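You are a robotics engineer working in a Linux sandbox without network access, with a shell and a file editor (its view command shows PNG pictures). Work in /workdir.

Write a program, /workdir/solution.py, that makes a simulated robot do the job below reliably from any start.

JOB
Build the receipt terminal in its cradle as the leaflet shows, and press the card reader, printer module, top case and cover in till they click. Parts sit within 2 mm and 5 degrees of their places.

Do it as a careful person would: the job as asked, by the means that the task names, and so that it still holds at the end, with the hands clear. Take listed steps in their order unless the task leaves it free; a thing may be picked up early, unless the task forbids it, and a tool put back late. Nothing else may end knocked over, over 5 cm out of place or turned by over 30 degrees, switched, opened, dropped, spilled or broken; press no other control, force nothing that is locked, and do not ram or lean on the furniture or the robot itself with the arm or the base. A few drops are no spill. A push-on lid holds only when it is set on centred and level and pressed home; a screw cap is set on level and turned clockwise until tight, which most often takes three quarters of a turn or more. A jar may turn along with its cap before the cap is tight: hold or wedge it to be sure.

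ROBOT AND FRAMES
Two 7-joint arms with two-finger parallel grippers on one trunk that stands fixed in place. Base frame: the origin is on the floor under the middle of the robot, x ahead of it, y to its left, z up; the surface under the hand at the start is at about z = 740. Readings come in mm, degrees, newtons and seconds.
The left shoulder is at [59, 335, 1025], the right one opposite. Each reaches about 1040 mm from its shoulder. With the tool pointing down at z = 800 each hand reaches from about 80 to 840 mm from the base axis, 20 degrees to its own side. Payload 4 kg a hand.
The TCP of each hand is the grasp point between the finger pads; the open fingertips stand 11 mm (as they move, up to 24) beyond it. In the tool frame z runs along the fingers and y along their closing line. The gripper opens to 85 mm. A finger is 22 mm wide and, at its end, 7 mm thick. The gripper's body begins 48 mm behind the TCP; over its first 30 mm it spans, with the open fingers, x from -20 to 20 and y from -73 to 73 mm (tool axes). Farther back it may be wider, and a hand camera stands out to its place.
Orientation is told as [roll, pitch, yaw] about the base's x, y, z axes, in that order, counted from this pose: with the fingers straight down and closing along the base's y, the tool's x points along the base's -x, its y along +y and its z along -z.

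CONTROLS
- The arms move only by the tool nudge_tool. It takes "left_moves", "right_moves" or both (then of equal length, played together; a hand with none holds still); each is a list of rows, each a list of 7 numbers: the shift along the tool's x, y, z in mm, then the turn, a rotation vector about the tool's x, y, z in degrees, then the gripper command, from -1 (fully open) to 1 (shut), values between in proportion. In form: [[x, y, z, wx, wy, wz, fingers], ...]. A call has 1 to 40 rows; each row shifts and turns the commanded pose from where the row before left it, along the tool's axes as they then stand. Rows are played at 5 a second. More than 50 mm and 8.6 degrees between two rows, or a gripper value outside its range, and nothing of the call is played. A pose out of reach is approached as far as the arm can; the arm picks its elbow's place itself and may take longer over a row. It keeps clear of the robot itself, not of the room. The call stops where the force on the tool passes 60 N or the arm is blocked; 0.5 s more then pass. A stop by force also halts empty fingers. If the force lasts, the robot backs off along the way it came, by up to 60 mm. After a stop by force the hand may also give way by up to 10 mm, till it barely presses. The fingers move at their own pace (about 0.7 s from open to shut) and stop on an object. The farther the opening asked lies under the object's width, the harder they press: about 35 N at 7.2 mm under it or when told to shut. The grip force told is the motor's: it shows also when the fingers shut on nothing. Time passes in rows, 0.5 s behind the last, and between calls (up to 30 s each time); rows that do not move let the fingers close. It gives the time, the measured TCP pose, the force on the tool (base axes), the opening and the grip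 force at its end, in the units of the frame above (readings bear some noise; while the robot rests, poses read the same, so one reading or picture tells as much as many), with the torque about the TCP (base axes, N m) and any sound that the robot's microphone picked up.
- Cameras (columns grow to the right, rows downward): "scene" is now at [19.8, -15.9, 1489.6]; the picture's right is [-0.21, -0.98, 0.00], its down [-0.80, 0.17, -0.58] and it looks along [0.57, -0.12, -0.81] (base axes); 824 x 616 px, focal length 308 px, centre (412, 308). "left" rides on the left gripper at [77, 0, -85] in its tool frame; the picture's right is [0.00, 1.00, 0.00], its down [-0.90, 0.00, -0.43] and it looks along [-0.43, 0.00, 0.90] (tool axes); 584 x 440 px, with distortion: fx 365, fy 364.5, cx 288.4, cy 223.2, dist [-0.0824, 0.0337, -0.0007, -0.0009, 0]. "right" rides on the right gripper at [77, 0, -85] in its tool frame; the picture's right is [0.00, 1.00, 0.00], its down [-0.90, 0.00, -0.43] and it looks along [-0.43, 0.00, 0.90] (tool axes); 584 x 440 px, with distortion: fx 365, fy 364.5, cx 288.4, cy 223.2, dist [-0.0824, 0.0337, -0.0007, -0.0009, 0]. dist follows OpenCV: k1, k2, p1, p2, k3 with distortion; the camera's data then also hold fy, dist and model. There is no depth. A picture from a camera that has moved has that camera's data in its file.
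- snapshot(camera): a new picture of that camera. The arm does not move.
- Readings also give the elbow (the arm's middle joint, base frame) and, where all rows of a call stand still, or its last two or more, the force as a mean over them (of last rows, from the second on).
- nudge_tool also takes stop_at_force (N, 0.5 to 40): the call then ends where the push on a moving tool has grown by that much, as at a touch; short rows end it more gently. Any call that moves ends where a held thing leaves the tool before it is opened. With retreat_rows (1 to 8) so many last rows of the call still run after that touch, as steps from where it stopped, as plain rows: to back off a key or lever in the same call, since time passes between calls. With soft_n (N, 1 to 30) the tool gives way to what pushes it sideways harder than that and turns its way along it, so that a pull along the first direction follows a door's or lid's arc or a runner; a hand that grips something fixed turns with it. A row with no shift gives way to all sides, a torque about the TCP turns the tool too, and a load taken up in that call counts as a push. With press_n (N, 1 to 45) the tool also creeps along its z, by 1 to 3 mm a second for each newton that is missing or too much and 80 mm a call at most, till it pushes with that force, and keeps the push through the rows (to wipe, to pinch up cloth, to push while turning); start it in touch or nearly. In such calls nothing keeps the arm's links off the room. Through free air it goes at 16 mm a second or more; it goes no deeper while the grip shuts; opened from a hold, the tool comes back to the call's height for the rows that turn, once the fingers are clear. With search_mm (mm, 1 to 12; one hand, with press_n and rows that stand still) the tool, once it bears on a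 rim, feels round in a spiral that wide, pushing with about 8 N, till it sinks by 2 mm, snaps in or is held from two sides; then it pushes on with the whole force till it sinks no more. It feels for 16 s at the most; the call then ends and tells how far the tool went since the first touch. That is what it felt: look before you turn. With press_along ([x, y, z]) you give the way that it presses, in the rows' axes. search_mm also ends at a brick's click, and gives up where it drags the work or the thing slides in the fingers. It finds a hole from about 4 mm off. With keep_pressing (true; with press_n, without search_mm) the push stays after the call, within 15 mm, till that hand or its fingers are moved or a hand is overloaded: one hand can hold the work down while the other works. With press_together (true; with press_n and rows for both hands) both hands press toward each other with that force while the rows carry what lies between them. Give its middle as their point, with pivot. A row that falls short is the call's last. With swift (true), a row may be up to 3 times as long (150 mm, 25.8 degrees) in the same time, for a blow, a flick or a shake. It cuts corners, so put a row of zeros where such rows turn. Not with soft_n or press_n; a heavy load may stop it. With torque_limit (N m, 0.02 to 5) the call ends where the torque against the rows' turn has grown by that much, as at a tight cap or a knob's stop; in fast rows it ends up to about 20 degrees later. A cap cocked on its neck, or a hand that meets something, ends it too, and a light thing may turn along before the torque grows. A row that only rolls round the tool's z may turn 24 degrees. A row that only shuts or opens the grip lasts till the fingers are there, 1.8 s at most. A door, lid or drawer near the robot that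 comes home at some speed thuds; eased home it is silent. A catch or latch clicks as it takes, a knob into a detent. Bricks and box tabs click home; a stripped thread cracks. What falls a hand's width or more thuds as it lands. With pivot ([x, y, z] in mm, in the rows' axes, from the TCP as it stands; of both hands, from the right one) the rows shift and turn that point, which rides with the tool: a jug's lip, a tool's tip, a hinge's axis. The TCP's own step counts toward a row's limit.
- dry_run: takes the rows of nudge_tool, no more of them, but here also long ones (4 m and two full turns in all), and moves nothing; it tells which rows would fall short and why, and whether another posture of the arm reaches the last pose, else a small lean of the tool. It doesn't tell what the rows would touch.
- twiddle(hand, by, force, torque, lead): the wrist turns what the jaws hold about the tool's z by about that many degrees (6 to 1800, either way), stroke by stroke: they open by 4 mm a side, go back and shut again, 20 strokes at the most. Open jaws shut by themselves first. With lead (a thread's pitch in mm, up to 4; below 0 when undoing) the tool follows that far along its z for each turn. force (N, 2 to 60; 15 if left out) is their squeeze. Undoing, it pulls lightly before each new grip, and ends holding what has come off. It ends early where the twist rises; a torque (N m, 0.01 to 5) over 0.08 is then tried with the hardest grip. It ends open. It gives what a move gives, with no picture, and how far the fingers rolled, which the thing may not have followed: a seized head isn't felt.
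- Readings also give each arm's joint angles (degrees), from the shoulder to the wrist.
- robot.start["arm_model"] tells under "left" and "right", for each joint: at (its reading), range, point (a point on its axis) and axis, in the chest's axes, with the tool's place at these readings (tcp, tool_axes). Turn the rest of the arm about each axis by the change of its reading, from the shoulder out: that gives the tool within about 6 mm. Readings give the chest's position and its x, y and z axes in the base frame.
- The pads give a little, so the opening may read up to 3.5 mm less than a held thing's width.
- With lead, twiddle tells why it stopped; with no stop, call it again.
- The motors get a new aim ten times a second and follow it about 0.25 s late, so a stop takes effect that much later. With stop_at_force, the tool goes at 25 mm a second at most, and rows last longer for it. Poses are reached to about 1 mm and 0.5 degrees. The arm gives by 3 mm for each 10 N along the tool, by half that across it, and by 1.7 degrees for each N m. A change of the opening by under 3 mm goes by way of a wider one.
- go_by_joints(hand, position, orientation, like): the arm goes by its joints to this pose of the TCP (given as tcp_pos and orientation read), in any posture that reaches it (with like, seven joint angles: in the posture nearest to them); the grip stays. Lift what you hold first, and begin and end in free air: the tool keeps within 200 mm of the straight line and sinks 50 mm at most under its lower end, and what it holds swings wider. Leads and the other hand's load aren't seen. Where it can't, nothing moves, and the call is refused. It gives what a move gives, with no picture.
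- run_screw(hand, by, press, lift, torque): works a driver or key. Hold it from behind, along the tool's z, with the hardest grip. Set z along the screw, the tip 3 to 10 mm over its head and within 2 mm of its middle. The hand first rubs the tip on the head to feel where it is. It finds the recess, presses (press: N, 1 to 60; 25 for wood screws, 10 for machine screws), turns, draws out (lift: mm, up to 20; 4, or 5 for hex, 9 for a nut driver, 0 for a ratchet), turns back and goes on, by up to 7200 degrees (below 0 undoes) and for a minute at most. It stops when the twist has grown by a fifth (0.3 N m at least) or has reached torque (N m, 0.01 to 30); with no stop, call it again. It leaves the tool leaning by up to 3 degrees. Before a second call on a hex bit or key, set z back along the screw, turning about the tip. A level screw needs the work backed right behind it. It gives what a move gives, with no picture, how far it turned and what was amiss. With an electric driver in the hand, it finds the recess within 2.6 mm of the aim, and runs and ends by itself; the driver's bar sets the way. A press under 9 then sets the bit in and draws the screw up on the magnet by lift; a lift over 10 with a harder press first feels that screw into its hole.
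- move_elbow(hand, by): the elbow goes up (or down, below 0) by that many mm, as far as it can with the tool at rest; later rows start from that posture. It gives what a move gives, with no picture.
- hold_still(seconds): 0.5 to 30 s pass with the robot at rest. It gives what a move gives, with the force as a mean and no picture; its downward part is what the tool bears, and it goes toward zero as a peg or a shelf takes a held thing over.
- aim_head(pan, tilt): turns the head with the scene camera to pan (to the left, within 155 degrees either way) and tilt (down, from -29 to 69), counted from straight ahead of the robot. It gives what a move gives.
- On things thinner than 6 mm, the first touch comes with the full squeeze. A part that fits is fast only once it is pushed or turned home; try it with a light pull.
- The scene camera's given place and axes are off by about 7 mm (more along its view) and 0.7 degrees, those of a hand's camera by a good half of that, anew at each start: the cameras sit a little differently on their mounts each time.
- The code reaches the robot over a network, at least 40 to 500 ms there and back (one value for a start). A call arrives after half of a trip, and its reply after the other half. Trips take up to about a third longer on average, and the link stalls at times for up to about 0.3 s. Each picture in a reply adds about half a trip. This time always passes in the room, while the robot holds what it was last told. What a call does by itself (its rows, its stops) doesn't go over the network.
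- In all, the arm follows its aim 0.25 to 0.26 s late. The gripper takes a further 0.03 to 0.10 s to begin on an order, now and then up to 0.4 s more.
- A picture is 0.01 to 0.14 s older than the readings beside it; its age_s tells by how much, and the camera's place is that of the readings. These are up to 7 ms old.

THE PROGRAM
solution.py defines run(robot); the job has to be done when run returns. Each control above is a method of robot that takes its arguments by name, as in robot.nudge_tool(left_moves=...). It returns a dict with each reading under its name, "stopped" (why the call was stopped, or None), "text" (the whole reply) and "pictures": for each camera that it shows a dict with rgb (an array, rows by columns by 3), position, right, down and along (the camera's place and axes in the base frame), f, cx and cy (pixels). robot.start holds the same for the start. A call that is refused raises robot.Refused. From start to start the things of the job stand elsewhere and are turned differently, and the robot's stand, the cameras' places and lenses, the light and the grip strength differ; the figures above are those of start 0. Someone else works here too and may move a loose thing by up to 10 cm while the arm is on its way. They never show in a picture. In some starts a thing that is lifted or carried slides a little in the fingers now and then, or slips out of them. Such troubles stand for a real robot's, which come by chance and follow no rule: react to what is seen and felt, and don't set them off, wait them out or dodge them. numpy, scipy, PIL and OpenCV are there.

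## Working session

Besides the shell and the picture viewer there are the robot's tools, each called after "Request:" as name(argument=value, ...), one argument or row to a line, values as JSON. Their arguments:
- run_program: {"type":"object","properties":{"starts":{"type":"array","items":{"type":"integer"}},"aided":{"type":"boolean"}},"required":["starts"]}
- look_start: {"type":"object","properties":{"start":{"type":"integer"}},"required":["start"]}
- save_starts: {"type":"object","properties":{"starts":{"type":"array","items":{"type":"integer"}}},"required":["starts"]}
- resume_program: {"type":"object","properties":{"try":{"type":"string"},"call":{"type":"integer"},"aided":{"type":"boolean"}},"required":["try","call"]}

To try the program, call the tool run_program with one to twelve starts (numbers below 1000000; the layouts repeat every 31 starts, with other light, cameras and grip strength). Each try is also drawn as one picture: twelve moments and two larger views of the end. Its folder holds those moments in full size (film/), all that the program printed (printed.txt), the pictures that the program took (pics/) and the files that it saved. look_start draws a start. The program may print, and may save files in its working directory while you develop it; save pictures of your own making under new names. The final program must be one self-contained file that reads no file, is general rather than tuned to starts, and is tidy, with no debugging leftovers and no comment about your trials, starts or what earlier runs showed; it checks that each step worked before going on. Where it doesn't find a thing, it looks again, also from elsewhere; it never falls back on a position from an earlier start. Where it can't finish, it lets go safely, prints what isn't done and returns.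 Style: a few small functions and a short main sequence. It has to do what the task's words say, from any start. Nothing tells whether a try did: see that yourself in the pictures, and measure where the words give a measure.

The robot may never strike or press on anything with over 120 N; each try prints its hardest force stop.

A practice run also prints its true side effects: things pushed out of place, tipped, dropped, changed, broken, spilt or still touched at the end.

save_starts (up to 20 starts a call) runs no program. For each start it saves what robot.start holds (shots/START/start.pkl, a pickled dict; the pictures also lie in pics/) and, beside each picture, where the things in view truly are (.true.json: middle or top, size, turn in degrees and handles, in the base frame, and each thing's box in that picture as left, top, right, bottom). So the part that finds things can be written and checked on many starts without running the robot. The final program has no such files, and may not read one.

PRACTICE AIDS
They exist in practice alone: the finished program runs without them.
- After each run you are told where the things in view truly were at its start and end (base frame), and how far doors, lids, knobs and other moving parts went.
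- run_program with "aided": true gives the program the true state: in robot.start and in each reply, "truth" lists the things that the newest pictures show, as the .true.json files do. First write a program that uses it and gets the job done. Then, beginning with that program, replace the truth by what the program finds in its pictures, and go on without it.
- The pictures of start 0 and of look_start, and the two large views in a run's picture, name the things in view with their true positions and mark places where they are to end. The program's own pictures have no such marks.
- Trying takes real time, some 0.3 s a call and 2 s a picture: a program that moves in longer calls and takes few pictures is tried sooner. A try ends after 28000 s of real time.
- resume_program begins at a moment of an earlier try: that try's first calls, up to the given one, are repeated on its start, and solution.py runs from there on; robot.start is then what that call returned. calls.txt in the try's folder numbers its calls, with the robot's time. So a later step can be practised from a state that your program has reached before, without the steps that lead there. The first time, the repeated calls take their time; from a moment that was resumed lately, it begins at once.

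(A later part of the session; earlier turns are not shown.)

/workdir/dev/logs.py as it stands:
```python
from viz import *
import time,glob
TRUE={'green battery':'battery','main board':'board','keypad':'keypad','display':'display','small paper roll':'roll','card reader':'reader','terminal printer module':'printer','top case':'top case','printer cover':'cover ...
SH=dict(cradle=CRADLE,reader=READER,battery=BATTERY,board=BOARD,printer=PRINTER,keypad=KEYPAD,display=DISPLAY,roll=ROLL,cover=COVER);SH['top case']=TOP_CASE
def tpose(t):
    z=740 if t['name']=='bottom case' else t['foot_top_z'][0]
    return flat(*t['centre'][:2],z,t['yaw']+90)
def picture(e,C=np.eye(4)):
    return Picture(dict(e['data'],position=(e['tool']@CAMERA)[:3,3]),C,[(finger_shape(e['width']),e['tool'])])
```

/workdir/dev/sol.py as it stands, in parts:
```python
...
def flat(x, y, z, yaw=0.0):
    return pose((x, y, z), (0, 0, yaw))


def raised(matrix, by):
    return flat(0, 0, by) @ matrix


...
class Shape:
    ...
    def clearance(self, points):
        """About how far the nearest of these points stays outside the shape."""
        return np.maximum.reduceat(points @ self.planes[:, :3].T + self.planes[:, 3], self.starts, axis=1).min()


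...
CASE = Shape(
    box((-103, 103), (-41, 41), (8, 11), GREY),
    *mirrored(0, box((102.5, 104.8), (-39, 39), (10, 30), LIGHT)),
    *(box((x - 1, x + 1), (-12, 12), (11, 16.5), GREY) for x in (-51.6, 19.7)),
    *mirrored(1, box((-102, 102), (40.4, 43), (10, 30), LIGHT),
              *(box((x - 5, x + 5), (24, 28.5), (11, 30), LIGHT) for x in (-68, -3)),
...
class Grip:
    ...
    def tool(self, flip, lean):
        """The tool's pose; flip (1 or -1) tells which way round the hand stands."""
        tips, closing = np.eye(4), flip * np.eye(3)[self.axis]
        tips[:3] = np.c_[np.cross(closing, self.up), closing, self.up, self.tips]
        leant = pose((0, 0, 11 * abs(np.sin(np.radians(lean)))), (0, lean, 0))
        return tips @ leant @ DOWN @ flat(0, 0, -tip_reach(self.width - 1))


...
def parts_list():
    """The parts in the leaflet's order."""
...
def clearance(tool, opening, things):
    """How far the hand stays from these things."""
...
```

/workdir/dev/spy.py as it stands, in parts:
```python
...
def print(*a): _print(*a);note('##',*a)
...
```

```bash
cd /workdir && bash dev/sum.sh 022 | cut -c1-330 | awk '/^==/{p=($2 ~ /(65|62|72|69|73)$/)} p'; ls runs | tail -14; cat /tmp/f.py
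```

```text
== 022_start62

card r9 
  ## Starting again: the card reader is not in the fingers. #0p24 ASKEW(587.2,114.5,740.0,2.8,-0.5,-168.0 m0.92) lv0.92
card r14  L(-0.9,-0.5,0.4) F(0.3)! I(-0.2,-0.1,0.5 t0.8 s0.92 c-0.5,-0.3)
batte r0  SLID(-0.7,-0.7,-7.6,-1.4,7.4,-0.7 s0.81) L(0.9,-0.5,4.6) L(0.6,0.1,5.3) L(-0.3,-0.3,5.5) L(0.6,0.2,6.0) SLID(-1.2,0.7,-2.7,1.6,3.7,0.2 s0.8) L(0.8,1.0,5.4) L(-0.2,-1.1,5.6) L(-1.4,-1.2,5.5) L(1.3,2.2,5.6) SLID(-0.9,0.2,0.6,0.4,0.4,0.3 s0.86) L(-1.1,1.5,5.7) L(1.5,-0.9,5.3)
  ## Starting again: the battery catches on its way in.
batte r0 
  ## Starting again: the battery has slipped out. #1p55 ASKEW(397.8,4.3,740.0,-0.3,0.4,-0.9 m0.86) lv0.86
batte r0  SLID(1.0,-0.0,-1.1,-0.3,-0.4,-0.3 s0.75) L(0.3,0.3,-0.1) I(-0.3,-0.1,0.6 t0.6 s0.86 c-0.6,0.2)
main r0  L(0.5,0.3,-0.1) I(-0.4,0.2,-0.1 t0.1 s0.76 c-0.6,0.5)
print r12  L(-0.4,-0.8,4.2) L(0.1,0.2,1.5) P! I(0.6,-0.3,0.6 t0.4 s0.61 c-0.4,0.6)
keypa r0  SLID(-0.6,2.6,-0.4,-0.1,0.6,-0.1 s0.67) L(0.4,-0.4,9.1) SLID(-0.6,0.9,1.7,1.1,-0.9,0.3 s0.63) L(-0.1,0.3,8.8) SLID(-0.5,0.3,1.2,0.5,-0.8,0.2 s0.65) L(-0.7,0.2,2.8) SLID(1.7,-2.4,-2.3,-0.5,-0.9,-0.0 s0.71) L(1.2,-0.1,0.3) I(0.2,0.3,0.2 t1.1 s0.83 c0.7,0.1)
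displ r0  L(0.1,0.3,0.4) I(0.2,0.1,0.3 t0.3 s0.82 c0.4,0.4)
top r0 
  ## Starting again: the top case has slipped out. #2p100 ASKEW(535.9,-388.9,740.2,0.2,0.0,80.0 m0.7) lv0.69
top r0  I(0.3,0.2,0.7 t0.5 s0.81 c0.6,0.2) SLID(-1.1,0.2,-6.0,0.3,2.3,0.3 s0.67) L(0.5,0.0,1.1) P! I(-0.5,0.4,0.6 t0.3 s0.88 c0.7,-0.1)
paper l23  L(-1.1,1.4,0.8) I(0.2,1.3,0.7 t0.5 s0.98 c0.5,0.7)
cover r0  L(1.4,0.7,1.1) P! I(0.2,-0.2,0.3 t0.3 s0.91 c0.9,0.3)
  ## The terminal is built.
== 022_start65

card r9  L(0.2,-0.6,0.9) F(-13.6) I(5.3,-1.3,4.9 t5.4 s0.56 c0.0,-0.0)
  ## Starting again: the card reader does not sit in its place. #0p27 ASKEW(526.7,-92.6,766.6,-0.9,-16.9,-3.9 m0.84) lv-0.0
card l57 STAGE [0. 0. 3.5] 0 [-3. -17. 0.] [-1. -0. 0.] [345.16 29.94 740. 0. 0. 0. ]
card l0 
  ## Starting again: the left hand did not get to its place (None).
card l0  L(-2.2,-0.2,11.6) L(-1.3,-0.2,11.5) L(-3.7,-0.4,11.6) L(-2.0,0.7,11.6) L(-2.6,0.7,11.7) L(-1.4,-2.5,11.7) L(-3.4,-1.7,11.7) L(-0.7,0.7,12.3) L(-3.6,1.8,11.7) L(-1.2,-0.6,11.5)
  ## Starting again: the card reader catches on its way in.
card l0  L(-1.3,-0.5,11.8) L(-1.9,-0.4,11.6) L(-2.4,-0.7,11.8) L(-2.5,0.1,11.5) L(-1.8,1.4,11.8) L(-1.0,0.0,11.8) L(-3.4,-1.0,11.6) L(-1.0,1.1,11.8) L(-3.8,1.0,12.1) L(-1.0,-1.6,11.9)
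  ## Starting again: the card reader catches on its way in.
card l0  L(-1.5,-0.3,11.2) L(-2.0,-0.1,11.2) L(-2.6,0.3,11.1) L(-1.9,0.1,11.0) L(-1.8,0.3,11.4) L(-1.6,-0.9,11.3) L(-3.0,-2.4,11.3) L(-1.1,1.7,11.3) L(-3.4,2.2,11.4) L(-0.2,-1.5,11.7)
  ## Starting again: the card reader catches on its way in.
card l0  L(-1.4,-0.7,11.7) L(-2.1,-0.4,11.6) L(-2.8,-1.0,11.7) L(-1.2,-0.8,11.7) L(-1.7,1.6,11.7) L(-2.2,-0.6,11.6) L(-3.5,-2.4,11.6) L(-1.4,1.0,11.5) L(-2.9,1.2,11.4) L(-1.1,-2.8,12.3)
  ## Starting again: the card reader catches on its way in.
card l0  L(-1.7,-1.0,11.4) L(-1.6,-1.1,12.1) L(-2.4,-0.4,11.5) L(-1.9,-0.2,11.5) L(-1.8,0.2,11.4) L(-2.2,-1.4,11.6) L(-4.0,-2.0,11.6) L(-0.8,1.4,12.9) L(-3.2,1.7,11.5) L(-0.7,-2.0,12.3)
  ## Starting again: the card reader catches on its way in.
card l0  L(-2.2,-0.6,11.1) L(-2.4,0.2,11.3) L(-3.0,-0.1,11.4) L(-0.6,0.0,11.8) L(-1.2,1.0,11.6) L(-1.5,-1.8,11.5) L(-2.4,-1.0,1.3) F(0.3)! I(-0.1,0.1,0.4 t0.2 s0.89 c-0.6,-0.5)
batte l0  SLID(0.7,0.2,-0.4,1.4,-0.0,0.3 s0.83) L(0.7,-0.2,-0.3) I(-0.4,-0.6,0.7 t0.7 s0.85 c-0.6,-0.7)
main l0  L(0.5,-0.2,-0.6) I(-0.6,-0.3,0.6 t0.9 s0.72 c-0.7,-0.6)
print r0  L(0.2,0.6,2.4) P! I(1.0,-0.3,0.6 t1.6 s0.65 c-0.5,-0.7)
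keypa r0  L(-0.1,0.2,0.3) I(-0.1,-0.5,0.2 t1.2 s0.85 c-0.5,-0.6)
displ r0  L(-0.1,-0.4,4.7) L(-0.0,0.7,0.3) I(-0.4,0.3,0.8 t0.3 s0.84 c-0.5,-0.3)
top r0  L(-0.5,0.2,1.3) P! I(-0.3,0.1,0.6 t0.1 s0.87 c-0.1,-0.7)
paper l12  L(0.8,0.6,1.1) I(0.2,1.4,0.3 t0.1 s0.91 c0.2,0.1)
cover r0  L(-0.3,-0.9,1.1) P! I(-0.1,-0.2,0.2 t0.8 s0.91 c-0.3,0.2)
  ## The terminal is built.
== 022_start69

card l0  L(0.3,0.3,0.1) F(0.2)! I(-0.2,0.1,0.5 t0.3 s0.92 c0.6,0.4)
batte l0  L(-1.0,-0.8,0.1) I(-0.4,-0.1,-0.1 t0.4 s0.79 c-0.5,-0.2)
main l0  L(0.6,1.2,-0.7) I(-0.6,0.4,0.3 t0.7 s0.71 c-0.7,0.5)
print l12 
  ## Starting again: the printer module is not in the fingers. #0p44 ASKEW(774.2,432.0,777.8,68.8,-9.6,27.7 m0.14) lv0.13
print l5739  I(-0.6,0.3,0.6 t0.7 s0.71 c-0.7,0.3)
  ## Starting again: the left hand did not get to its place (stopped in row 29 (left hand): the force on the tool passed its limit at 60 N (the readings are from after the stop); the commanded pose is now the measured one).
print l5743  I(-0.7,0.4,0.0 t0.5 s0.73 c-0.7,0.6)
  ## Starting again: the left hand did not get to its place (stopped in row 29 (left hand): the force on the tool passed its limit at 60 N (the readings are from after the stop); the commanded pose is now the measured one).
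print l5783  I(-0.6,0.3,0.5 t0.7 s0.71 c-0.6,0.5)
  ## Starting again: the left hand did not get to its place (stopped in row 29 (left hand): the force on the tool passed its limit at 60 N (the readings are from after the stop); the commanded pose is now the measured one).
print l5865  I(-0.7,0.4,0.1 t0.6 s0.72 c-0.8,0.4)
  ## Starting again: the left hand did not get to its place (None).
print l5965  I(-0.6,0.4,-0.0 t0.6 s0.74 c-0.6,0.5)
  ## Starting again: the left hand did not get to its place (None).
print l6033  I(-0.7,0.4,-0.0 t0.5 s0.72 c-0.7,0.6)
  ## Starting again: the left hand did not get to its place (None).
print l6181  I(-0.6,0.4,0.3 t0.6 s0.71 c-0.7,0.5)
  ## Starting again: the left hand did not get to its place (None).
print l6381  I(-0.7,0.4,-0.0 t0.6 s0.73 c-0.7,0.4)
  ## Starting again: the left hand did not get to its place (None).
print l6530  I(-0.7,0.4,0.3 t0.5 s0.72 c-0.7,0.4)
  ## Starting again: the left hand did not get to its place (None).
print l6649  I(-0.6,0.4,0.2 t0.6 s0.72 c-0.6,0.3)
  ## Starting again: the left hand did not get to its place (None).
print l6920  I(-0.7,0.3,0.5 t0.7 s0.71 c-0.7,0.6)
  ## Starting again: the left hand did not get to its place (None).
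  ## Stopped: the printer module did not go in. Not done: printer module, keypad, display, top case, paper roll, cover.
== 022_start72

card r0  L(0.1,0.3,1.0) F(0.2)! I(-0.1,0.1,0.9 t0.7 s0.93 c0.3,-0.6)
batte r0  L(0.2,-0.5,0.0) I(0.3,-0.1,0.3 t1.2 s0.9 c0.8,-0.6)
main r0 
  ## Starting again: the fingers met something at the main board.
main r5  I(0.3,-0.0,0.7 t1.2 s0.92 c0.9,-0.6) L(-0.6,-0.2,2.1) L(-2.5,0.3,-0.4) I(-0.3,0.1,0.2 t0.6 s0.79 c0.1,-0.3)
print r22  L(0.7,-0.6,1.2) P! I(1.0,-0.1,0.9 t1.6 s0.67 c0.1,0.3)
keypa r0  L(-0.3,0.3,0.7) I(-0.0,0.3,0.6 t1.1 s0.88 c0.0,0.5)
displ r0  L(-0.2,1.0,0.2) I(-0.3,0.5,0.6 t0.5 s0.85 c0.7,0.1)
  close top case [518.34 -435.11 740. 0. 0. 161.29] 0.64
top r0  L(0.3,0.2,1.2) P! I(-0.3,0.2,0.3 t0.3 s0.84 c1.0,-0.1)
paper l16 STAGE [0 0 20] 1 [0. -4. 0.] [0. -4. 0.] [475.21 0.49 740. 0. 0. 0. ]
paper r3  L(0.6,-0.8,0.5) I(0.1,-1.0,0.8 t0.3 s0.95 c1.0,-0.0)
cover r6  L(-0.1,-0.2,1.1) P! I(1.1,-0.2,0.3 t0.3 s0.92 c-0.0,0.1)
  ## The terminal is built.
== 022_start73

  ## Stopped: the left hand did not get to its place (None). Not done: card reader, battery, main board, printer module, keypad, display, top case, paper roll, cover.
021_start36
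021_start51
022_start62
022_start63
022_start64
022_start65
022_start66
022_start67
022_start68
022_start69
022_start70
022_start71
022_start72
022_start73
import sys,os; os.environ['OMP_NUM_THREADS']='1';os.environ['OPENBLAS_NUM_THREADS']='1';sys.path.insert(0,'dev')
from logs import *
import json
from multiprocessing import Pool
def one(s):
    T={}
    for c in ['scene','left','right']:
        for t in json.load(open(f'shots/{s}/pics/000_{c}.true.json'))['things']:
            if t['name'] in TRUE: T[TRUE[t['name']]]=t
    class R: start=pickle.load(open(f'shots/{s}/start.pkl','rb'))
    b=Bench(R);b.case=b.cradle=tpose(T['cradle']);N={id(v):k for k,v in SH.items()}
    for p in b.parts: p.where=tpose(T[N[id(p.shape)]])
    b.fixtures=[(BOARD_REST,b.parts[2].where)]
    out=[];t=time.time()
    for p in b.parts:
        o=''
        for k in range(3):
            try: P=choose_plan(b,p)
            except Stuck: o+='--';break
            o+=f"{P.hand.side[0]}{P.cost:.0f}a{P.grip.axis}c{P.grip.cost:.0f}/{np.linalg.norm(lean_of(P.tool)):.0f}"+('' if P.seats else '>')
            p.where=P.goal
            if P.seats: break
        if '>' in o or '-' in o or P.cost>16: out.append(N[id(p.shape)][:4]+':'+o)
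        p.where=b.seats(p)[0]
    return f'{s:2} {b.cradle[:2,3]} {time.time()-t:.0f}s '+' '.join(out)
for r in Pool(2).imap(one,range(31)): print(r)
```

```bash
cd /workdir && sed -n '/## plan card/,$p' runs/022_start65/trace.txt | cut -c1-230 | head -135; cat dev/show.py dev/logs.py
```

```text
## plan card reader right 9 Grip [0.  0.  3.5] 0 [ 0. -0.  0.] [ 0. -0.  0.] seat
73 r 1 748.6 -184.3 829.8 | -0.2 0.2 -21.7 F -0.3 -0.6 -0.2 w 52.4  
75 pic 22 right [ 748.9 -184.8  830.3] F [0.06, 0.2, -0.01]
   fit 2 pic 22 READER [ 0.16 -0.17  0.    0.    0.    0.26] s 0.86
76 r 3 751.2 -183.3 780.0 | -0.2 0.1 -21.8 F 0.0 0.5 -0.4 w 38.2  
77 r 7 stop_a=6 752.3 -184.0 768.2 | -0.2 0.1 -21.8 F 0.5 0.1 -0.1 w 38.2  
78 r 1 750.1 -184.5 766.7 | 0.3 0.2 -21.8 F 0.6 0.2 -0.2 w 38.2  
79 r 1 750.0 -184.4 766.5 | 0.3 0.2 -21.8 F -0.4 0.5 0.1 w 28.3  
81 pic 23 right [ 750.  -184.4  766.5] F [0.09, -0.11, 0.08]
   fit 3 pic 23 READER [-0.65 -0.17  0.    0.    0.   -0.01] s 0.85
   fit 4 pic 23 READER [-0.05  0.08  0.76 -1.09  0.14 -0.01] s 0.95
82 r 5 750.7 -184.2 829.0 | 0.3 0.2 -21.8 F -0.1 0.2 0.5 w 28.3  
83 r 10 522.0 -90.9 832.1 | -11.4 -0.2 -90.0 F 0.6 0.0 0.7 w 28.3  
84 r 11 stop_a=4 521.8 -88.9 789.9 | -11.6 -0.1 -90.1 F -0.9 -0.5 -0.1 w 28.3  
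86 pic 24 right [521.9 -88.9 790.3] F [-0.29, -0.03, -0.14]
   fit 5 pic 24 READER [ 0.21 -0.08  0.66 -0.51  0.11  0.  ] s 0.92
   fit 6 pic 24 READER [ 0.17 -0.02  0.78 -0.52  0.35 -0.02] s 0.92
in hand [ 0.27 -0.15 -0.1   0.58 -0.03  0.01] 0.92
   fit 7 pic 24 READER [ 0.28 -0.42 -0.    0.    0.   -0.06] s 0.93
87 r 1 521.7 -89.5 786.2 | -11.5 0.4 -90.0 F -0.7 0.0 0.4 w 28.3  
88 r 1 522.9 -89.7 786.9 | -12.1 0.1 -90.0 F 0.4 0.2 0.2 w 28.3  
89 r 1 522.0 -89.5 786.3 | -11.3 0.3 -90.1 F 0.0 0.1 -0.7 w 28.3  
90 r 1 523.3 -88.6 787.5 | -11.9 0.0 -90.0 F 1.0 -0.2 -0.2 w 28.3  
91 r 11 stop_a=4 522.9 -89.8 780.7 | -11.8 0.2 -90.4 F 0.6 -0.5 1.8 w 28.3 FORCE 
lowered card reader [0 0] [ 0.19 -0.56  0.92  0.06  0.1  -0.27] False
92 r 1 522.9 -89.9 780.5 | -12.0 0.2 -90.4 F 0.7 -0.4 0.0 w 34.3  
93 r 6 522.3 -90.1 825.7 | -11.8 0.3 -90.4 F 0.1 0.0 0.2 w 34.6  
94 r 2 516.0 -90.3 829.1 | 0.1 -0.1 -90.0 F 0.4 0.0 -0.4 w 0.0  
95 r 3 517.0 -90.6 807.6 | 0.0 -0.1 -90.0 F 0.4 0.4 0.3 w 0.0  
96 r 19 stop_a=3 517.0 -90.3 798.2 | 0.1 -0.1 -90.0 F -0.2 -0.8 0.8 w 0.0 FORCE 
fingertips [ -0.01  -0.15 -13.6   -0.1   -0.1   -0.08] False
97 r 5 517.8 -89.7 843.7 | 0.1 0.0 -90.0 F 0.5 -0.8 0.6 w 0.0  
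98 r 5 530.5 -71.6 884.0 | -0.1 0.1 -127.3 F 0.7 0.3 0.6 w 85.4  
100 pic 25 right [530.7 -72.1 883.3] F [0.01, 0.03, -0.03]
101 r 16 494.9 -88.3 883.0 | -0.2 -0.1 -6.6 F -0.2 0.4 -0.4 w 85.4  
103 pic 26 right [495.1 -88.2 883.4] F [-0.11, 0.28, -0.18]
   fit 8 pic 25 CASE [ 0.56 -1.18  0.    0.    0.    0.45] s 0.33
   fit 9 pic 25 READER [ 5.32 -1.27  4.89  0.07 -5.4  -3.43] s 0.56
inspect card reader [ 5.32 -1.27  4.89  0.07 -5.4  -3.43] 0.56 case [ 0. -0.  0.  0.  0. -0.]
## Starting again: the card reader does not sit in its place.
106 r 16 532.9 -77.5 857.4 | -0.3 0.0 -127.6 F -0.8 0.7 0.1 w 85.4  
108 pic 27 right [533.1 -77.4 857.9] F [-0.07, -0.35, 0.04]
109 r 16 504.2 -89.5 857.1 | 0.3 -0.1 -7.0 F -0.2 -0.3 0.2 w 85.4  
111 pic 28 right [504.4 -89.4 857.2] F [-0.07, -0.08, -0.12]
   fit 10 pic 27 READER [0. 0. 0. 0. 0. 0.] s 0.0
   fit 11 pic 27 READER [0. 0. 0. 0. 0. 0.] s 0.0
close card reader [522.01 -91.56 740.     0.     0.    -3.52] -0.0
112 r 8 503.1 -47.6 922.7 | 0.0 0.1 -67.2 F -0.2 0.9 -0.2 w 85.4  
114 pic 29 right [502.8 -47.8 921.9] F [0.06, -0.01, -0.16]
115 r 23 540.7 -133.9 921.8 | 0.1 -0.1 112.5 F -0.4 0.3 -0.9 w 85.4  
117 pic 30 right [ 540.6 -134.2  921.5] F [0.23, 0.04, 0.06]
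   askewno 0 pics 27
askew card reader [526.67 -92.58 766.56  -0.86 -16.91  -3.87] 0.84
   fit 12 pic 27 READER [ 0. -0.  0.  0.  0. -0.] s 0.0
   fit 13 pic 27 READER [0. 0. 0. 0. 0. 0.] s 0.0
level [525.27 -92.46 740.     0.     0.    -3.86] -0.0
## plan card reader left 57 Grip [0.  0.  3.5] 0 [ -3. -17.   0.] [-1. -0.  0.] [345.16  29.94 740.     0.     0.     0.  ]
118 r 10 397.0 -440.7 961.5 | 0.0 -0.1 112.6 F 0.8 0.3 -0.6 w 85.4  
119 r 1 400.3 -439.4 959.7 | 0.1 0.0 112.7 F -0.7 0.3 0.4 w 85.4  
120 l 14 519.7 -92.4 850.8 | 16.8 -1.5 -94.3 F 0.1 -0.5 -0.9 w 52.4  
122 pic 31 left [519.7 -91.8 851.4] F [-0.03, 0.25, 0.34]
   fit 14 pic 31 READER [ 0.19 -0.33  0.1  -0.41 -0.05 -0.17] s 0.96
123 l 2 509.5 -90.3 823.3 | 17.0 -1.8 -94.8 F 0.1 0.8 0.2 w 35.4  
124 l 16 stop_a=6 517.9 -92.2 792.3 | 16.9 -2.3 -94.8 F 0.2 0.7 0.2 w 35.4  
125 l 1 518.1 -90.9 793.1 | 16.9 -2.2 -94.8 F -0.8 0.5 -0.1 w 35.4  
126 l 1 518.0 -91.1 793.1 | 17.0 -1.8 -94.8 F -0.4 0.1 0.2 w 28.2  
128 pic 32 left [518.  -91.1 793.1] F [-0.33, 0.39, -0.07]
   fit 15 pic 32 READER [-0.87  0.4   0.33 -0.74  1.35 -0.44] s 0.79
   fit 16 pic 32 READER [-0.02 -0.   -0.   -0.01  0.1  -0.02] s 0.79
129 l 4 517.7 -90.2 839.7 | 17.0 -1.7 -94.8 F -0.2 0.2 -0.3 w 28.2  
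130 l 6 344.6 31.0 835.7 | 1.5 -0.7 -89.6 F -0.2 0.0 0.0 w 28.2  
131 l 13 stop_a=4 343.7 29.6 786.3 | 1.5 -0.8 -89.6 F -0.1 -0.9 0.3 w 28.2  
133 pic 33 left [343.7  29.6 786.1] F [-0.1, -0.1, 0.22]
   fit 17 pic 33 READER [0.03 0.04 0.12 0.46 0.26 0.07] s 0.92
   fit 18 pic 33 READER [-0.02  0.16  0.27  0.64  0.68  0.06] s 0.92
in hand [0.05 0.04 0.12 0.47 0.17 0.09] 0.92
   fit 19 pic 33 READER [ 0.07 -0.12 -0.   -0.    0.    0.07] s 0.93
134 l 3 stop_a=3 345.2 29.9 777.0 | 1.4 -0.7 -89.6 F 0.0 0.9 0.1 w 28.2  
135 l 11 stop_a=2 344.7 29.6 768.8 | 1.4 -0.8 -89.6 F 0.1 0.4 1.0 w 28.2 FORCE 
136 l 1 344.7 29.6 768.8 | 1.6 -0.3 -89.6 F 0.1 -0.1 0.0 w 34.1  
137 l 6 344.2 30.0 812.8 | 1.6 -0.3 -89.6 F -0.2 0.0 -0.2 w 34.1  
139 l 4 344.1 30.1 850.9 | 1.6 -0.3 -89.6 F -0.3 0.1 -0.5 w 34.1  
141 l 21 350.7 12.8 858.9 | 0.0 0.3 108.0 F 0.1 0.8 0.7 w 84.8  
143 pic 34 left [350.6  12.7 858.9] F [0.18, 0.1, 0.11]
144 l 16 328.6 32.5 859.1 | 0.0 0.3 -12.2 F -0.7 0.3 -0.3 w 84.8  
146 pic 35 left [328.6  32.3 859.1] F [-0.19, 0.06, -0.11]
   fit 20 pic 34 READER [0.17 0.45 0.   0.   0.   0.23] s 0.95
   fit 21 pic 34 READER [-5.39 -0.46  0.    0.    0.    0.31] s 0.71
close card reader [345.55  29.71 740.     0.     0.     0.49] 0.91
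## plan card reader left 0 Grip [0.  0.  3.5] 0 [ 0. -0.  0.] [ 0. -0.  0.] seat
147 l 36 345.0 30.3 830.4 | 0.1 0.0 -89.2 F 0.1 0.6 0.1 w 52.1  
149 pic 36 left [345.1  30.4 830.4] F [0.24, -0.03, -0.05]
   fit 22 pic 36 READER [-0.18 -0.23  0.    0.    0.    0.07] s 0.88
150 l 3 345.6 29.7 778.3 | 0.1 0.1 -89.4 F -0.3 0.3 -0.4 w 37.7  
151 l 7 stop_a=6 346.2 29.9 766.9 | 0.1 0.0 -89.4 F 0.9 0.3 -0.3 w 37.3  
152 l 1 346.2 29.8 766.9 | 0.2 0.1 -89.4 F -0.8 0.6 1.5 w 27.9  
154 pic 37 left [346.2  29.7 766.9] F [-0.1, 0.13, 2.43]
   fit 23 pic 37 READER [ 0.9  -0.27  0.    0.    0.    0.28] s 0.82
   fit 24 pic 37 READER [ 0.05  0.12  0.73 -0.88 -0.04  0.06] s 0.94
155 l 5 345.8 29.8 831.8 | 0.1 0.0 -89.4 F -1.0 0.6 0.9 w 27.9  
156 l 6 521.4 -89.7 832.2 | -11.9 -0.2 -90.6 F 0.2 1.4 0.0 w 27.9  
157 l 11 stop_a=4 522.4 -91.0 795.5 | -11.8 -0.1 -90.6 F 0.3 -0.9 1.3 w 27.9 FORCE 
159 pic 38 left [522.4 -90.9 795.5] F [-0.33, -0.51, 0.99]
   fit 25 pic 38 READER [ 0.11  0.12  0.69 -0.6  -0.12 -0.01] s 0.93
   fit 26 pic 38 READER [ 0.14  0.23  0.84 -0.58 -0.25  0.03] s 0.91
in hand [ 0.06  0.01 -0.04  0.28 -0.08 -0.07] 0.93
   fit 27 pic 38 READER [ 0.06 -0.11  0.    0.   -0.   -0.07] s 0.88
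160 l 2 522.5 -91.1 794.1 | -11.8 0.1 -90.2 F -2.0 0.1 10.0 w 27.9  
161 l 2 522.8 -90.8 793.7 | -11.7 -0.3 -90.4 F -4.1 0.8 19.0 w 27.9  
## Starting again: the left hand did not get to its place (None).
164 pic 39 left [523.  -90.8 793.7] F [-4.32, 0.98, 18.32]
   fit 28 pic 39 READER [-0.01  0.13  0.52 -0.08 -0.26 -0.07] s 0.87
   fit 29 pic 39 READER [ 0.08  0.25  0.66  0.12 -0.86 -0.02] s 0.88
in hand [ 0.04  0.14 -0.07  1.   -0.82 -0.08] 0.88
   fit 30 pic 39 READER [-0.07 -0.32  0.   -0.   -0.   -0.12] s 0.89
165 l 3 523.5 -87.6 824.2 | -12.2 0.1 -90.2 F 0.1 -0.3 -0.1 w 27.9  
166 l 1 522.9 -91.3 836.9 | -11.7 0.0 -90.2 F -0.7 0.7 0.2 w 27.9  
167 l 6 343.7 30.4 835.5 | 0.3 0.1 -90.2 F 0.4 0.5 0.3 w 27.9  
168 l 13 stop_a=4 344.2 30.2 784.7 | 0.2 0.2 -90.2 F 0.0 -0.4 0.9 w 27.9  
170 pic 40 left [344.1  30.2 784.7] F [0.1, 0.16, -0.21]
   fit 31 pic 40 READER [ 0.2   0.66  0.54 -0.97  0.27  0.17] s 0.94
   fit 32 pic 40 READER [ 0.15  0.72  0.69 -1.03  0.67  0.13] s 0.94
in hand [ 0.15  0.53 -0.2  -0.09  0.32  0.11] 0.94
   fit 33 pic 40 READER [ 0.2   0.66  0.   -0.   -0.    0.1 ] s 0.82
171 l 3 stop_a=3 345.6 29.9 777.0 | 0.3 0.1 -90.2 F -0.1 0.5 -0.8 w 27.9  
172 l 11 stop_a=2 345.5 30.4 767.1 | 0.3 0.1 -90.2 F 1.7 -0.7 0.6 w 27.9 FORCE 
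173 l 1 344.6 30.9 767.1 | 0.3 0.1 -90.2 F -0.5 -0.3 -0.3 w 34.0  
174 l 6 345.1 30.7 812.4 | 0.3 0.1 -90.2 F 0.3 0.2 0.5 w 34.0  
175 l 4 344.7 30.3 850.9 | 0.3 0.1 -90.2 F -0.2 0.3 0.4 w 34.0  
177 l 21 350.6 13.7 859.2 | -0.2 0.2 108.4 F -0.7 -0.2 -0.7 w 85.3  
179 pic 41 left [350.6  13.8 859.3] F [0.07, -0.18, -0.19]
180 l 16 329.2 33.7 857.8 | 0.0 0.3 -11.7 F 0.6 -0.5 0.3 w 85.3  
182 pic 42 left [329.4  33.7 857.9] F [-0.12, 0.18, -0.13]
   fit 34 pic 41 READER [-0.02  0.27  0.    0.    0.   -0.01] s 0.96
   fit 35 pic 41 READER [-5.3  -0.28  0.    0.    0.    0.04] s 0.75
import sys; sys.path.insert(0,'/workdir/dev')
from logs import *
import sol
def load(run):
    f=glob.glob(f'/workdir/runs/{run}*/log.pkl')[0];L=pickle.load(open(f,'rb'))
    for e in L['pics']: e['data']['rgb']=cv2.imdecode(e['data']['rgb'],1)
    return L
def fitview(L,k,size=500,edges=True,half=None):
    f=L['fits'][k];e=L['pics'][f['pic']];p=picture(e,e['C'])
    return overlay(p,getattr(sol,f['shape']),f['where'],[(getattr(sol,a),b) for a,b in f['scene']],size,half,f"fit{k} pic{f['pic']} s{f['support']:.2f}",edges)
def picview(L,k,size=500,crop=440):
    im=L['pics'][k]['data']['rgb'][220-crop//2:220+crop//2,292-crop//2:292+crop//2][::-1,::-1]
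    im=cv2.resize(im,(size,size),interpolation=cv2.INTER_CUBIC);cv2.putText(im,f'pic{k}',(4,16),0,.5,(255,255,0),1);return im
if __name__=='__main__':
    L=load(sys.argv[1]);ims=[]
    for a in sys.argv[2:]:
        ims.append(fitview(L,int(a[1:])) if a[0]=='f' else fitview(L,int(a[1:]),edges=False) if a[0]=='g' else picview(L,int(a[1:]),crop=440 if a[0]=='p' else 300))
    sheet(ims,'/workdir/v/a.png',min(4,len(ims)) if len(ims)!=6 else 3)
from viz import *
import time,glob
TRUE={'green battery':'battery','main board':'board','keypad':'keypad','display':'display','small paper roll':'roll','card reader':'reader','terminal printer module':'printer','top case':'top case','printer cover':'cover','bottom case':'cradle'}
SH=dict(cradle=CRADLE,reader=READER,battery=BATTERY,board=BOARD,printer=PRINTER,keypad=KEYPAD,display=DISPLAY,roll=ROLL,cover=COVER);SH['top case']=TOP_CASE
def tpose(t):
    z=740 if t['name']=='bottom case' else t['foot_top_z'][0]
    return flat(*t['centre'][:2],z,t['yaw']+90)
def picture(e,C=np.eye(4)):
    return Picture(dict(e['data'],position=(e['tool']@CAMERA)[:3,3]),C,[(finger_shape(e['width']),e['tool'])])
```

```bash
cd /workdir && python dev/show.py 022_start65 q24 q25 q26 q27 q38 q39 q32 q30; sed -n '/## plan card/,$p' runs/022_start65/trace.txt | grep -v "  fit\|pic \|in hand" | awk '/## plan card reader left 0/{c++} c==7' | cut -c1-200 | head -90 | tail -62
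```

```text
lowered card reader [1. 0.] [-0.55  0.01 11.75  0.22  0.1  -0.01] False
700 l 1 524.7 -90.6 794.9 | -12.1 0.4 -90.2 F 0.3 0.2 0.1 w 28.0  
703 l 1 522.0 -90.0 794.8 | -11.9 -0.1 -90.2 F 0.6 -0.5 -0.3 w 28.0  
704 l 1 522.6 -88.4 794.2 | -11.9 0.0 -90.2 F 0.1 1.8 0.4 w 28.0  
705 l 1 522.3 -89.8 794.1 | -12.1 0.6 -89.8 F 0.5 0.4 -0.4 w 28.0  
706 l 17 stop_a=4 523.8 -89.5 791.8 | -11.8 0.4 -89.9 F -0.4 -0.1 0.3 w 28.0 FORCE 
lowered card reader [0. 1.] [-1.18  1.01 11.56  0.15 -0.2   0.19] False
707 l 1 523.8 -89.5 794.0 | -11.8 0.4 -89.9 F -0.3 0.3 -1.1 w 28.0  
710 l 1 522.4 -90.4 793.9 | -12.3 0.1 -90.2 F 0.8 0.4 -0.2 w 28.0  
711 l 1 522.0 -92.0 794.6 | -12.2 0.1 -90.3 F 0.2 -0.7 -0.6 w 28.0  
712 l 1 522.3 -90.6 794.2 | -11.6 0.5 -89.7 F -1.2 -0.7 -0.3 w 28.0  
713 l 1 522.2 -91.9 794.2 | -12.2 0.1 -90.3 F 0.0 -0.3 0.4 w 28.0  
714 l 17 stop_a=4 523.6 -92.2 791.8 | -12.2 0.1 -90.3 F -0.1 0.5 0.7 w 28.0 FORCE 
lowered card reader [-0. -1.] [-1.49 -1.81 11.52 -0.06  0.2  -0.27] False
715 l 1 522.4 -91.5 794.7 | -12.2 0.2 -90.3 F 0.0 -0.4 0.7 w 28.0  
718 l 1 520.7 -92.1 794.2 | -12.2 0.1 -89.8 F 0.6 -0.6 -0.4 w 28.0  
719 l 1 521.2 -91.3 793.9 | -11.6 0.5 -90.3 F 0.9 0.3 -0.3 w 28.0  
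720 l 1 521.5 -93.0 794.9 | -12.2 0.1 -89.7 F 0.3 0.6 0.1 w 28.0  
721 l 1 521.7 -92.1 794.3 | -11.7 -0.1 -90.3 F 0.2 0.0 0.2 w 28.0  
722 l 17 stop_a=4 520.6 -91.4 782.0 | -12.3 0.1 -90.2 F 0.2 -0.3 0.9 w 28.0 FORCE 
lowered card reader [-1.4 -1.4] [-2.44 -0.96  1.31 -0.08  0.3  -0.12] False
723 l 1 521.3 -92.2 781.7 | -12.1 0.6 -90.2 F -0.8 0.0 0.3 w 34.0  
724 l 6 521.2 -91.7 827.3 | -12.1 0.6 -90.2 F -0.8 -0.1 -0.4 w 34.0  
725 l 2 517.2 -90.4 829.8 | 0.2 0.0 -90.0 F 0.1 1.0 0.4 w 0.2  
726 l 3 517.6 -90.8 808.4 | 0.1 0.1 -90.0 F -0.3 0.2 -0.6 w 0.2  
727 l 19 stop_a=3 517.5 -91.3 784.3 | 0.2 0.1 -90.0 F -0.5 0.8 0.4 w 0.2 FORCE snap
fingertips [-1.01  0.35  0.3  -0.2   0.1  -0.08] True
728 l 5 517.3 -89.8 829.7 | 0.2 0.1 -90.0 F 0.6 0.8 1.1 w 0.2  
729 l 20 526.2 -110.2 882.3 | 0.1 -0.2 112.2 F -0.3 -0.2 -0.5 w 85.2  
732 l 16 495.1 -87.1 883.7 | 0.2 -0.4 -8.2 F 0.0 -0.4 0.1 w 85.2  
inspect card reader [-0.14  0.05  0.42  0.22 -0.09  0.04] 0.89 case [-0.62 -0.46  0.    0.    0.   -0.03]
735 l 16 428.4 53.9 862.7 | 0.4 0.1 118.8 F 0.1 0.0 0.2 w 85.2  
738 l 15 403.9 69.7 863.1 | 0.0 0.0 -1.6 F 0.7 0.3 -0.1 w 85.2  
close battery [420.49  69.51 740.     0.     0.   113.77] 0.82
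## plan battery left 0 Grip [-7.   0.   7.5] 1 [ 0. -0.  0.] [ 0. -0.  0.] seat
741 l 15 422.2 62.9 834.9 | 0.0 0.0 114.1 F 0.6 -0.6 -0.4 w 62.2  
744 l 3 423.2 62.0 786.6 | 0.1 -0.2 113.4 F 0.6 -0.4 0.7 w 47.9  
745 l 9 stop_a=6 424.2 63.0 769.1 | 0.1 -0.1 113.4 F 0.2 -1.0 -0.2 w 47.9  
746 l 1 423.3 63.1 770.6 | 0.0 -0.1 113.4 F 0.6 -0.8 1.0 w 47.9  
747 l 1 423.2 63.2 770.9 | -0.3 0.1 113.9 F -0.2 -0.3 0.5 w 38.0  
750 l 5 424.2 62.2 834.7 | -0.3 0.2 113.9 F 0.2 0.5 -1.1 w 38.0  
751 l 15 569.5 -91.7 835.3 | -0.3 0.4 0.2 F 0.3 -0.4 -0.8 w 38.0  
752 l 11 stop_a=4 569.3 -90.8 793.4 | -0.3 0.4 0.4 F 1.2 0.4 -2.0 w 38.0  
755 l 1 570.0 -90.5 790.1 | -0.4 -0.1 -0.1 F 1.2 0.5 -1.1 w 38.0  
756 l 1 569.8 -91.6 791.3 | -0.5 -0.1 0.4 F -0.2 -0.7 -1.3 w 38.0  
757 l 1 570.2 -90.6 791.2 | 0.1 0.4 0.4 F -0.4 -0.3 -1.1 w 38.0  
758 l 12 stop_a=4 570.5 -90.9 781.5 | -0.2 -0.2 0.1 F 0.7 0.6 0.7 w 38.0 FORCE 
lowered battery [0 0] [ 0.66 -0.25 -0.26  0.1  -0.3  -0.16] False
759 l 1 570.4 -90.9 781.4 | -0.2 -0.1 0.1 F -0.1 -0.5 0.1 w 44.1  
760 l 6 569.9 -90.2 826.8 | -0.2 -0.2 0.1 F 0.4 0.1 -0.1 w 44.1  
761 l 15 582.9 -105.8 893.0 | -0.9 2.7 115.7 F -1.0 0.6 1.0 w 85.4  
764 l 16 556.6 -89.2 892.5 | 0.0 0.0 -4.7 F 0.0 -0.3 0.3 w 85.4  
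inspect battery [-0.41 -0.64  0.67 -0.69  0.18 -0.02] 0.85 case [-0.55 -0.72  0.    0.    0.    0.  ]
767 l 17 560.8 74.2 871.3 | -0.1 0.1 128.5 F 0.2 0.3 0.0 w 85.4  
770 l 15 534.0 87.6 870.9 | -0.2 -0.2 8.2 F 0.2 -0.2 -0.8 w 85.4  
close main board [549.79  89.   754.     0.     0.     6.25] 0.78
## plan main board left 0 Grip [ 0  0 -4] 1 [ 0. -0.  0.] [ 0. -0.  0.] seat
773 l 2 550.3 87.6 819.5 | 0.1 0.2 6.5 F 0.0 -1.2 1.1 w 80.5  
776 l 2 549.7 88.0 787.8 | 0.1 0.1 6.0 F -1.0 -0.6 1.3 w 66.5  
777 l 9 stop_a=6 549.2 89.2 769.8 | 0.1 0.2 6.0 F 0.2 -0.6 0.1 w 66.5  
778 l 1 551.6 89.9 769.9 | 0.0 0.1 6.0 F -0.1 0.5 -0.5 w 66.5  
779 l 1 549.4 89.2 769.6 | -0.1 -0.3 6.5 F 0.1 -0.2 0.4 w 66.5  
```

View /workdir/v/a.png

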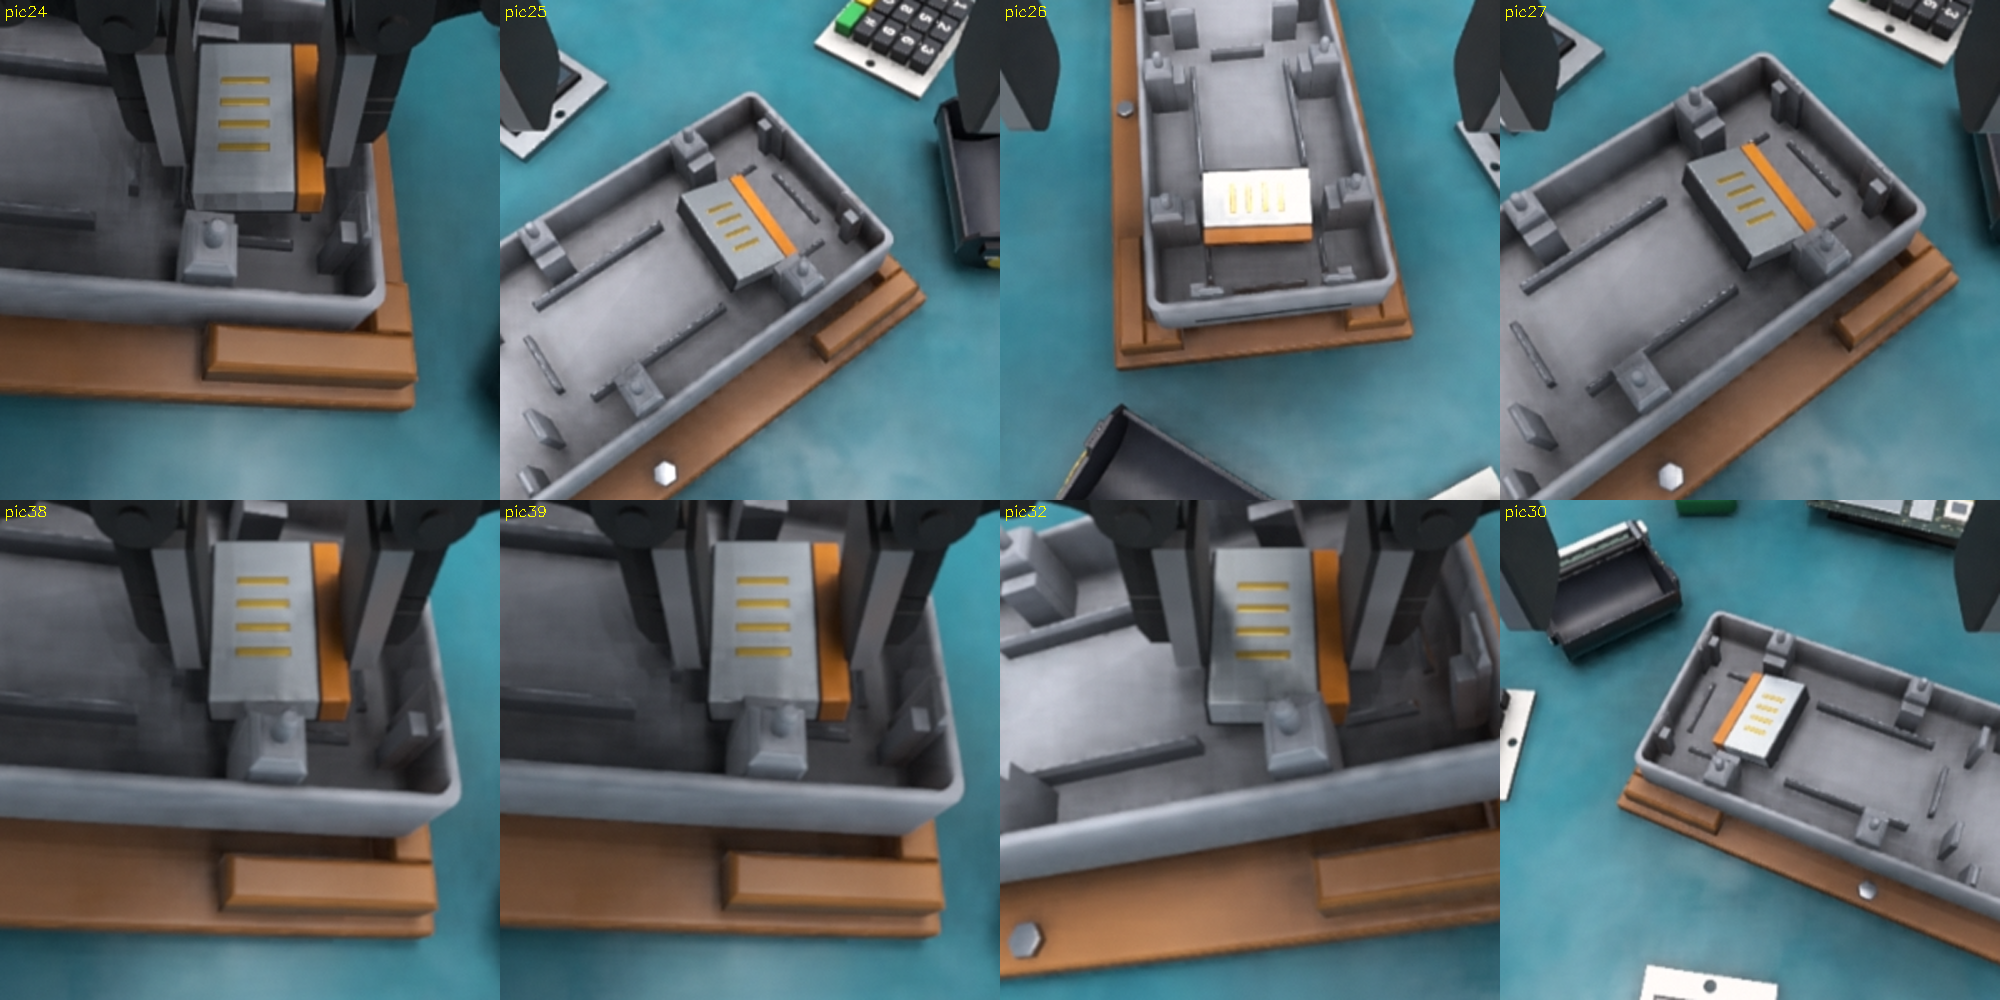

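```bash
cd /workdir && for d in runs/01[1-9]* runs/02*; do [ -f $d/trace.txt ] && python - $d <<'P'
import sys,re
L=[l.strip() for l in open(sys.argv[1]+'/trace.txt')]
for i,l in enumerate(L):
    if l.startswith('lowered card') and i+2<len(L) and L[i+1][0].isdigit() and L[i+2][0].isdigit():
        g=lambda s:(float(s.split(' w ')[1].split()[0]),s.split(' F ')[1].split(' w ')[0])
        try: (w0,_),(w1,f1),(w2,f2)=g(L[i-1]),g(L[i+1]),g(L[i+2])
        except Exception: continue
        if w1>w0+2: print(sys.argv[1][5:],re.sub(' +',' ',l.split('] ')[1])[:22],w0,round(w1-w0,1),round(w2-w1,1),f1)
P
done | head -70
```

```text
011_start36 False 28.2 5.2 0.6 0.7 -1.7 2.4
011_start42 False 27.9 5.9 0.3 1.2 -0.4 1.6
011_start59 False 27.9 5.6 0.5 1.3 1.1 2.2
012_start36 [ 0.43 -0.61 0.34 -0.3 27.9 5.9 0.1 1.6 1.3 3.6
012_start37 [ 0.43 0.47 -0.03 0.12 28.0 5.7 0.3 1.2 -2.0 2.6
012_start42 [ 0.34 -0.14 -0.18 0.1 27.8 5.8 -0.3 0.5 -0.8 1.4
013_start31 [ 0.15 -0.22 0.14 0.1  28.0 5.8 0.0 0.8 0.1 -2.0
013_start32 [0.13 0.76 0.38 0.02 0 28.0 6.4 0.0 -0.1 -0.7 0.6
013_start33 [ 0.15 0.01 0.39 -0.11 28.0 5.7 0.1 0.3 -0.7 0.1
013_start35 [-0.04 0.09 -0.12 0.04 28.0 5.8 0.4 0.6 0.3 0.5
013_start41 [-0.78 -0.09 1.06 0.02 28.0 6.1 0.0 3.1 -0.9 -0.4
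013_start44 [ 0.38 0.2 0.26 0.15 - 27.9 5.7 0.5 1.4 -0.5 0.5
013_start51 [ 0.06 0.47 0.12 0.06  28.0 5.8 -0.1 -0.2 -0.9 0.3
013_start55 [ 0.66 -0.18 0.6 0.03  28.2 5.6 0.0 0.7 0.5 -0.6
014_start11 [ 0.17 -0.23 0.11 -0.3 28.0 6.0 0.0 -0.2 -0.1 1.0
015_start18 [ 0.11 0.24 0.52 0.08  28.0 5.7 0.3 0.7 -0.8 2.4
015_start6 [0.12 0.15 0.59 0.01 0 27.9 6.0 0.0 2.0 0.3 -0.6
019_start6 [ 0.21 -1.25 0.87 -0.2 28.0 6.0 0.0 0.6 -0.5 -0.5
019_start9 [ 0.17 -0.05 -0.21 -0. 27.9 5.9 0.1 0.1 0.8 0.1
021_start18 [ 0.29 -0.3 0.18 0.38  28.0 5.9 0.0 1.3 -0.9 -0.6
021_start31 [ 0.48 -0.28 0.07 -0.0 27.9 6.2 0.0 2.3 0.2 0.1
021_start36 [0.51 0.1 0.47 0.03 0. 28.2 4.9 0.9 -0.4 -0.8 -0.2
021_start51 [-0.06 -1.34 0.24 -0.3 28.0 6.1 0.0 0.3 -0.3 0.1
022_start62 [-0.9 -0.52 0.44 0.15  28.3 5.7 0.0 0.5 -0.2 0.7
022_start63 [-0.25 0.09 -0.22 -0.2 27.9 5.7 0.6 1.0 -1.0 1.2
022_start64 [ 0.66 -0.67 0.36 0.16 28.0 6.0 0.1 1.3 0.0 1.9
022_start65 [ 0.19 -0.56 0.92 0.06 28.3 6.0 0.3 0.7 -0.4 0.0
022_start65 [-2.44 -0.96 1.31 -0.0 28.0 6.0 0.0 -0.8 0.0 0.3
022_start66 [-0.11 0.36 0.23 0.28  28.0 5.7 0.4 1.7 -0.8 -1.2
022_start67 [ 0.11 -0.08 0.29 0. - 27.9 5.8 0.2 0.8 -0.3 0.9
022_start68 [-0.11 0.09 -0.3 -0.01 28.1 5.6 0.4 1.5 -0.3 0.0
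022_start69 [0.35 0.26 0.09 0.31 0 28.0 5.4 0.6 -1.9 -1.7 0.5
022_start70 [ 0.18 -0.27 -0.41 0.0 28.2 5.3 0.6 0.2 0.8 2.3
022_start71 [ 0.18 0.38 -0.01 -0.0 27.9 5.6 0.5 -1.7 -0.2 0.8
022_start72 [ 0.05 0.33 0.97 -0.34 27.9 5.7 0.4 0.4 0.0 -0.5
```

```bash
cd /workdir && python - <<'P'
import sys,re,glob,collections
import numpy as np
R=collections.defaultdict(list)
for d in sorted(glob.glob('runs/01[3-9]*')+glob.glob('runs/02*')):
    try: L=[l.strip() for l in open(d+'/trace.txt')]
    except: continue
    for i,l in enumerate(L):
        if l.startswith('lowered'):
            M=[x for x in L[i-1:i+9] if x[0].isdigit() and ' w ' in x]
            g=lambda s:float(s.split(' w ')[1].split()[0])
            w=[g(x) for x in M]
            for k in range(1,len(w)-1):
                if w[k]>w[k-1]+2:
                    if not any(x.startswith('lowered') for x in L[i+1:i+9]): R[l.split()[1]].append((w[k-1],w[k]-w[k-1],w[k+1]-w[k]))
                    break
for k,v in R.items():
    v=np.array(v);print(k,len(v),'w',v[:,0].mean().round(1),'open',v[:,1].mean().round(2),v[:,1].min().round(1),'after',v[:,2].mean().round(2),v[:,2].max().round(1))
P
cat > /tmp/c.py <<'P'
import sys;sys.path.insert(0,'dev')
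from logs import *
P=parts_list()
for k,p in enumerate(P):
    seat=flat(p.seat[0],0,p.seat[1]);things=[(CASE,np.eye(4))]+[(q.shape,flat(q.seat[0],0,q.seat[1])) for q in P[:k]]
    g=p.grips[0];T=seat@p.landing@g.tool(1,0)
    print(p.name,[(w,[round(clearance(raised(T,h),g.width+w,things),1) for h in (0,3,8)]) for w in (0,3.5,6)])
P
python /tmp/c.py
```

```text
card 29 w 28.0 open 5.8 4.9 after 0.22 0.9
battery 29 w 38.0 open 6.25 5.7 after 0.0 0.0
main 29 w 56.0 open 6.12 5.4 after 0.04 0.7
printer 27 w 70.9 open 6.2 5.7 after 0.0 0.0
keypad 27 w 51.6 open 6.08 5.8 after 0.0 0.0
display 25 w 76.0 open 6.12 5.6 after 0.0 0.0
top 25 w 78.0 open 6.4 5.7 after 0.0 0.0
paper 26 w 56.9 open 6.17 5.4 after 0.0 0.0
cover 22 w 31.1 open 6.02 5.5 after 0.01 0.2
card reader [(0, [np.float64(0.2), np.float64(1.8), np.float64(2.7)]), (3.5, [np.float64(-1.0), np.float64(0.1), np.float64(1.0)]), (6, [np.float64(-1.8), np.float64(-1.2), np.float64(0.4)])]
battery [(0, [np.float64(1.1), np.float64(2.5), np.float64(2.5)]), (3.5, [np.float64(1.5), np.float64(2.5), np.float64(2.5)]), (6, [np.float64(2.0), np.float64(2.5), np.float64(2.5)])]
main board [(0, [np.float64(1.9), np.float64(3.4), np.float64(3.4)]), (3.5, [np.float64(1.3), np.float64(1.6), np.float64(4.1)]), (6, [np.float64(0.4), np.float64(0.4), np.float64(4.7)])]
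printer module [(0, [np.float64(2.1), np.float64(2.5), np.float64(5.3)]), (3.5, [np.float64(2.2), np.float64(3.9), np.float64(4.7)]), (6, [np.float64(2.5), np.float64(3.5), np.float64(5.1)])]
keypad [(0, [np.float64(2.3), np.float64(2.7), np.float64(5.3)]), (3.5, [np.float64(3.1), np.float64(3.2), np.float64(4.5)]), (6, [np.float64(2.4), np.float64(4.1), np.float64(5.1)])]
display [(0, [np.float64(-0.5), np.float64(1.9), np.float64(1.9)]), (3.5, [np.float64(0.8), np.float64(3.7), np.float64(3.7)]), (6, [np.float64(1.8), np.float64(4.8), np.float64(4.9)])]
top case [(0, [np.float64(6.0), np.float64(7.7), np.float64(8.0)]), (3.5, [np.float64(7.4), np.float64(7.4), np.float64(9.8)]), (6, [np.float64(7.0), np.float64(8.6), np.float64(9.4)])]
paper roll [(0, [np.float64(-0.8), np.float64(2.2), np.float64(2.7)]), (3.5, [np.float64(0.1), np.float64(3.0), np.float64(4.2)]), (6, [np.float64(0.7), np.float64(3.1), np.float64(4.9)])]
cover [(0, [np.float64(3.6), np.float64(4.9), np.float64(6.0)]), (3.5, [np.float64(4.0), np.float64(5.3), np.float64(6.6)]), (6, [np.float64(4.2), np.float64(4.8), np.float64(6.6)])]
```

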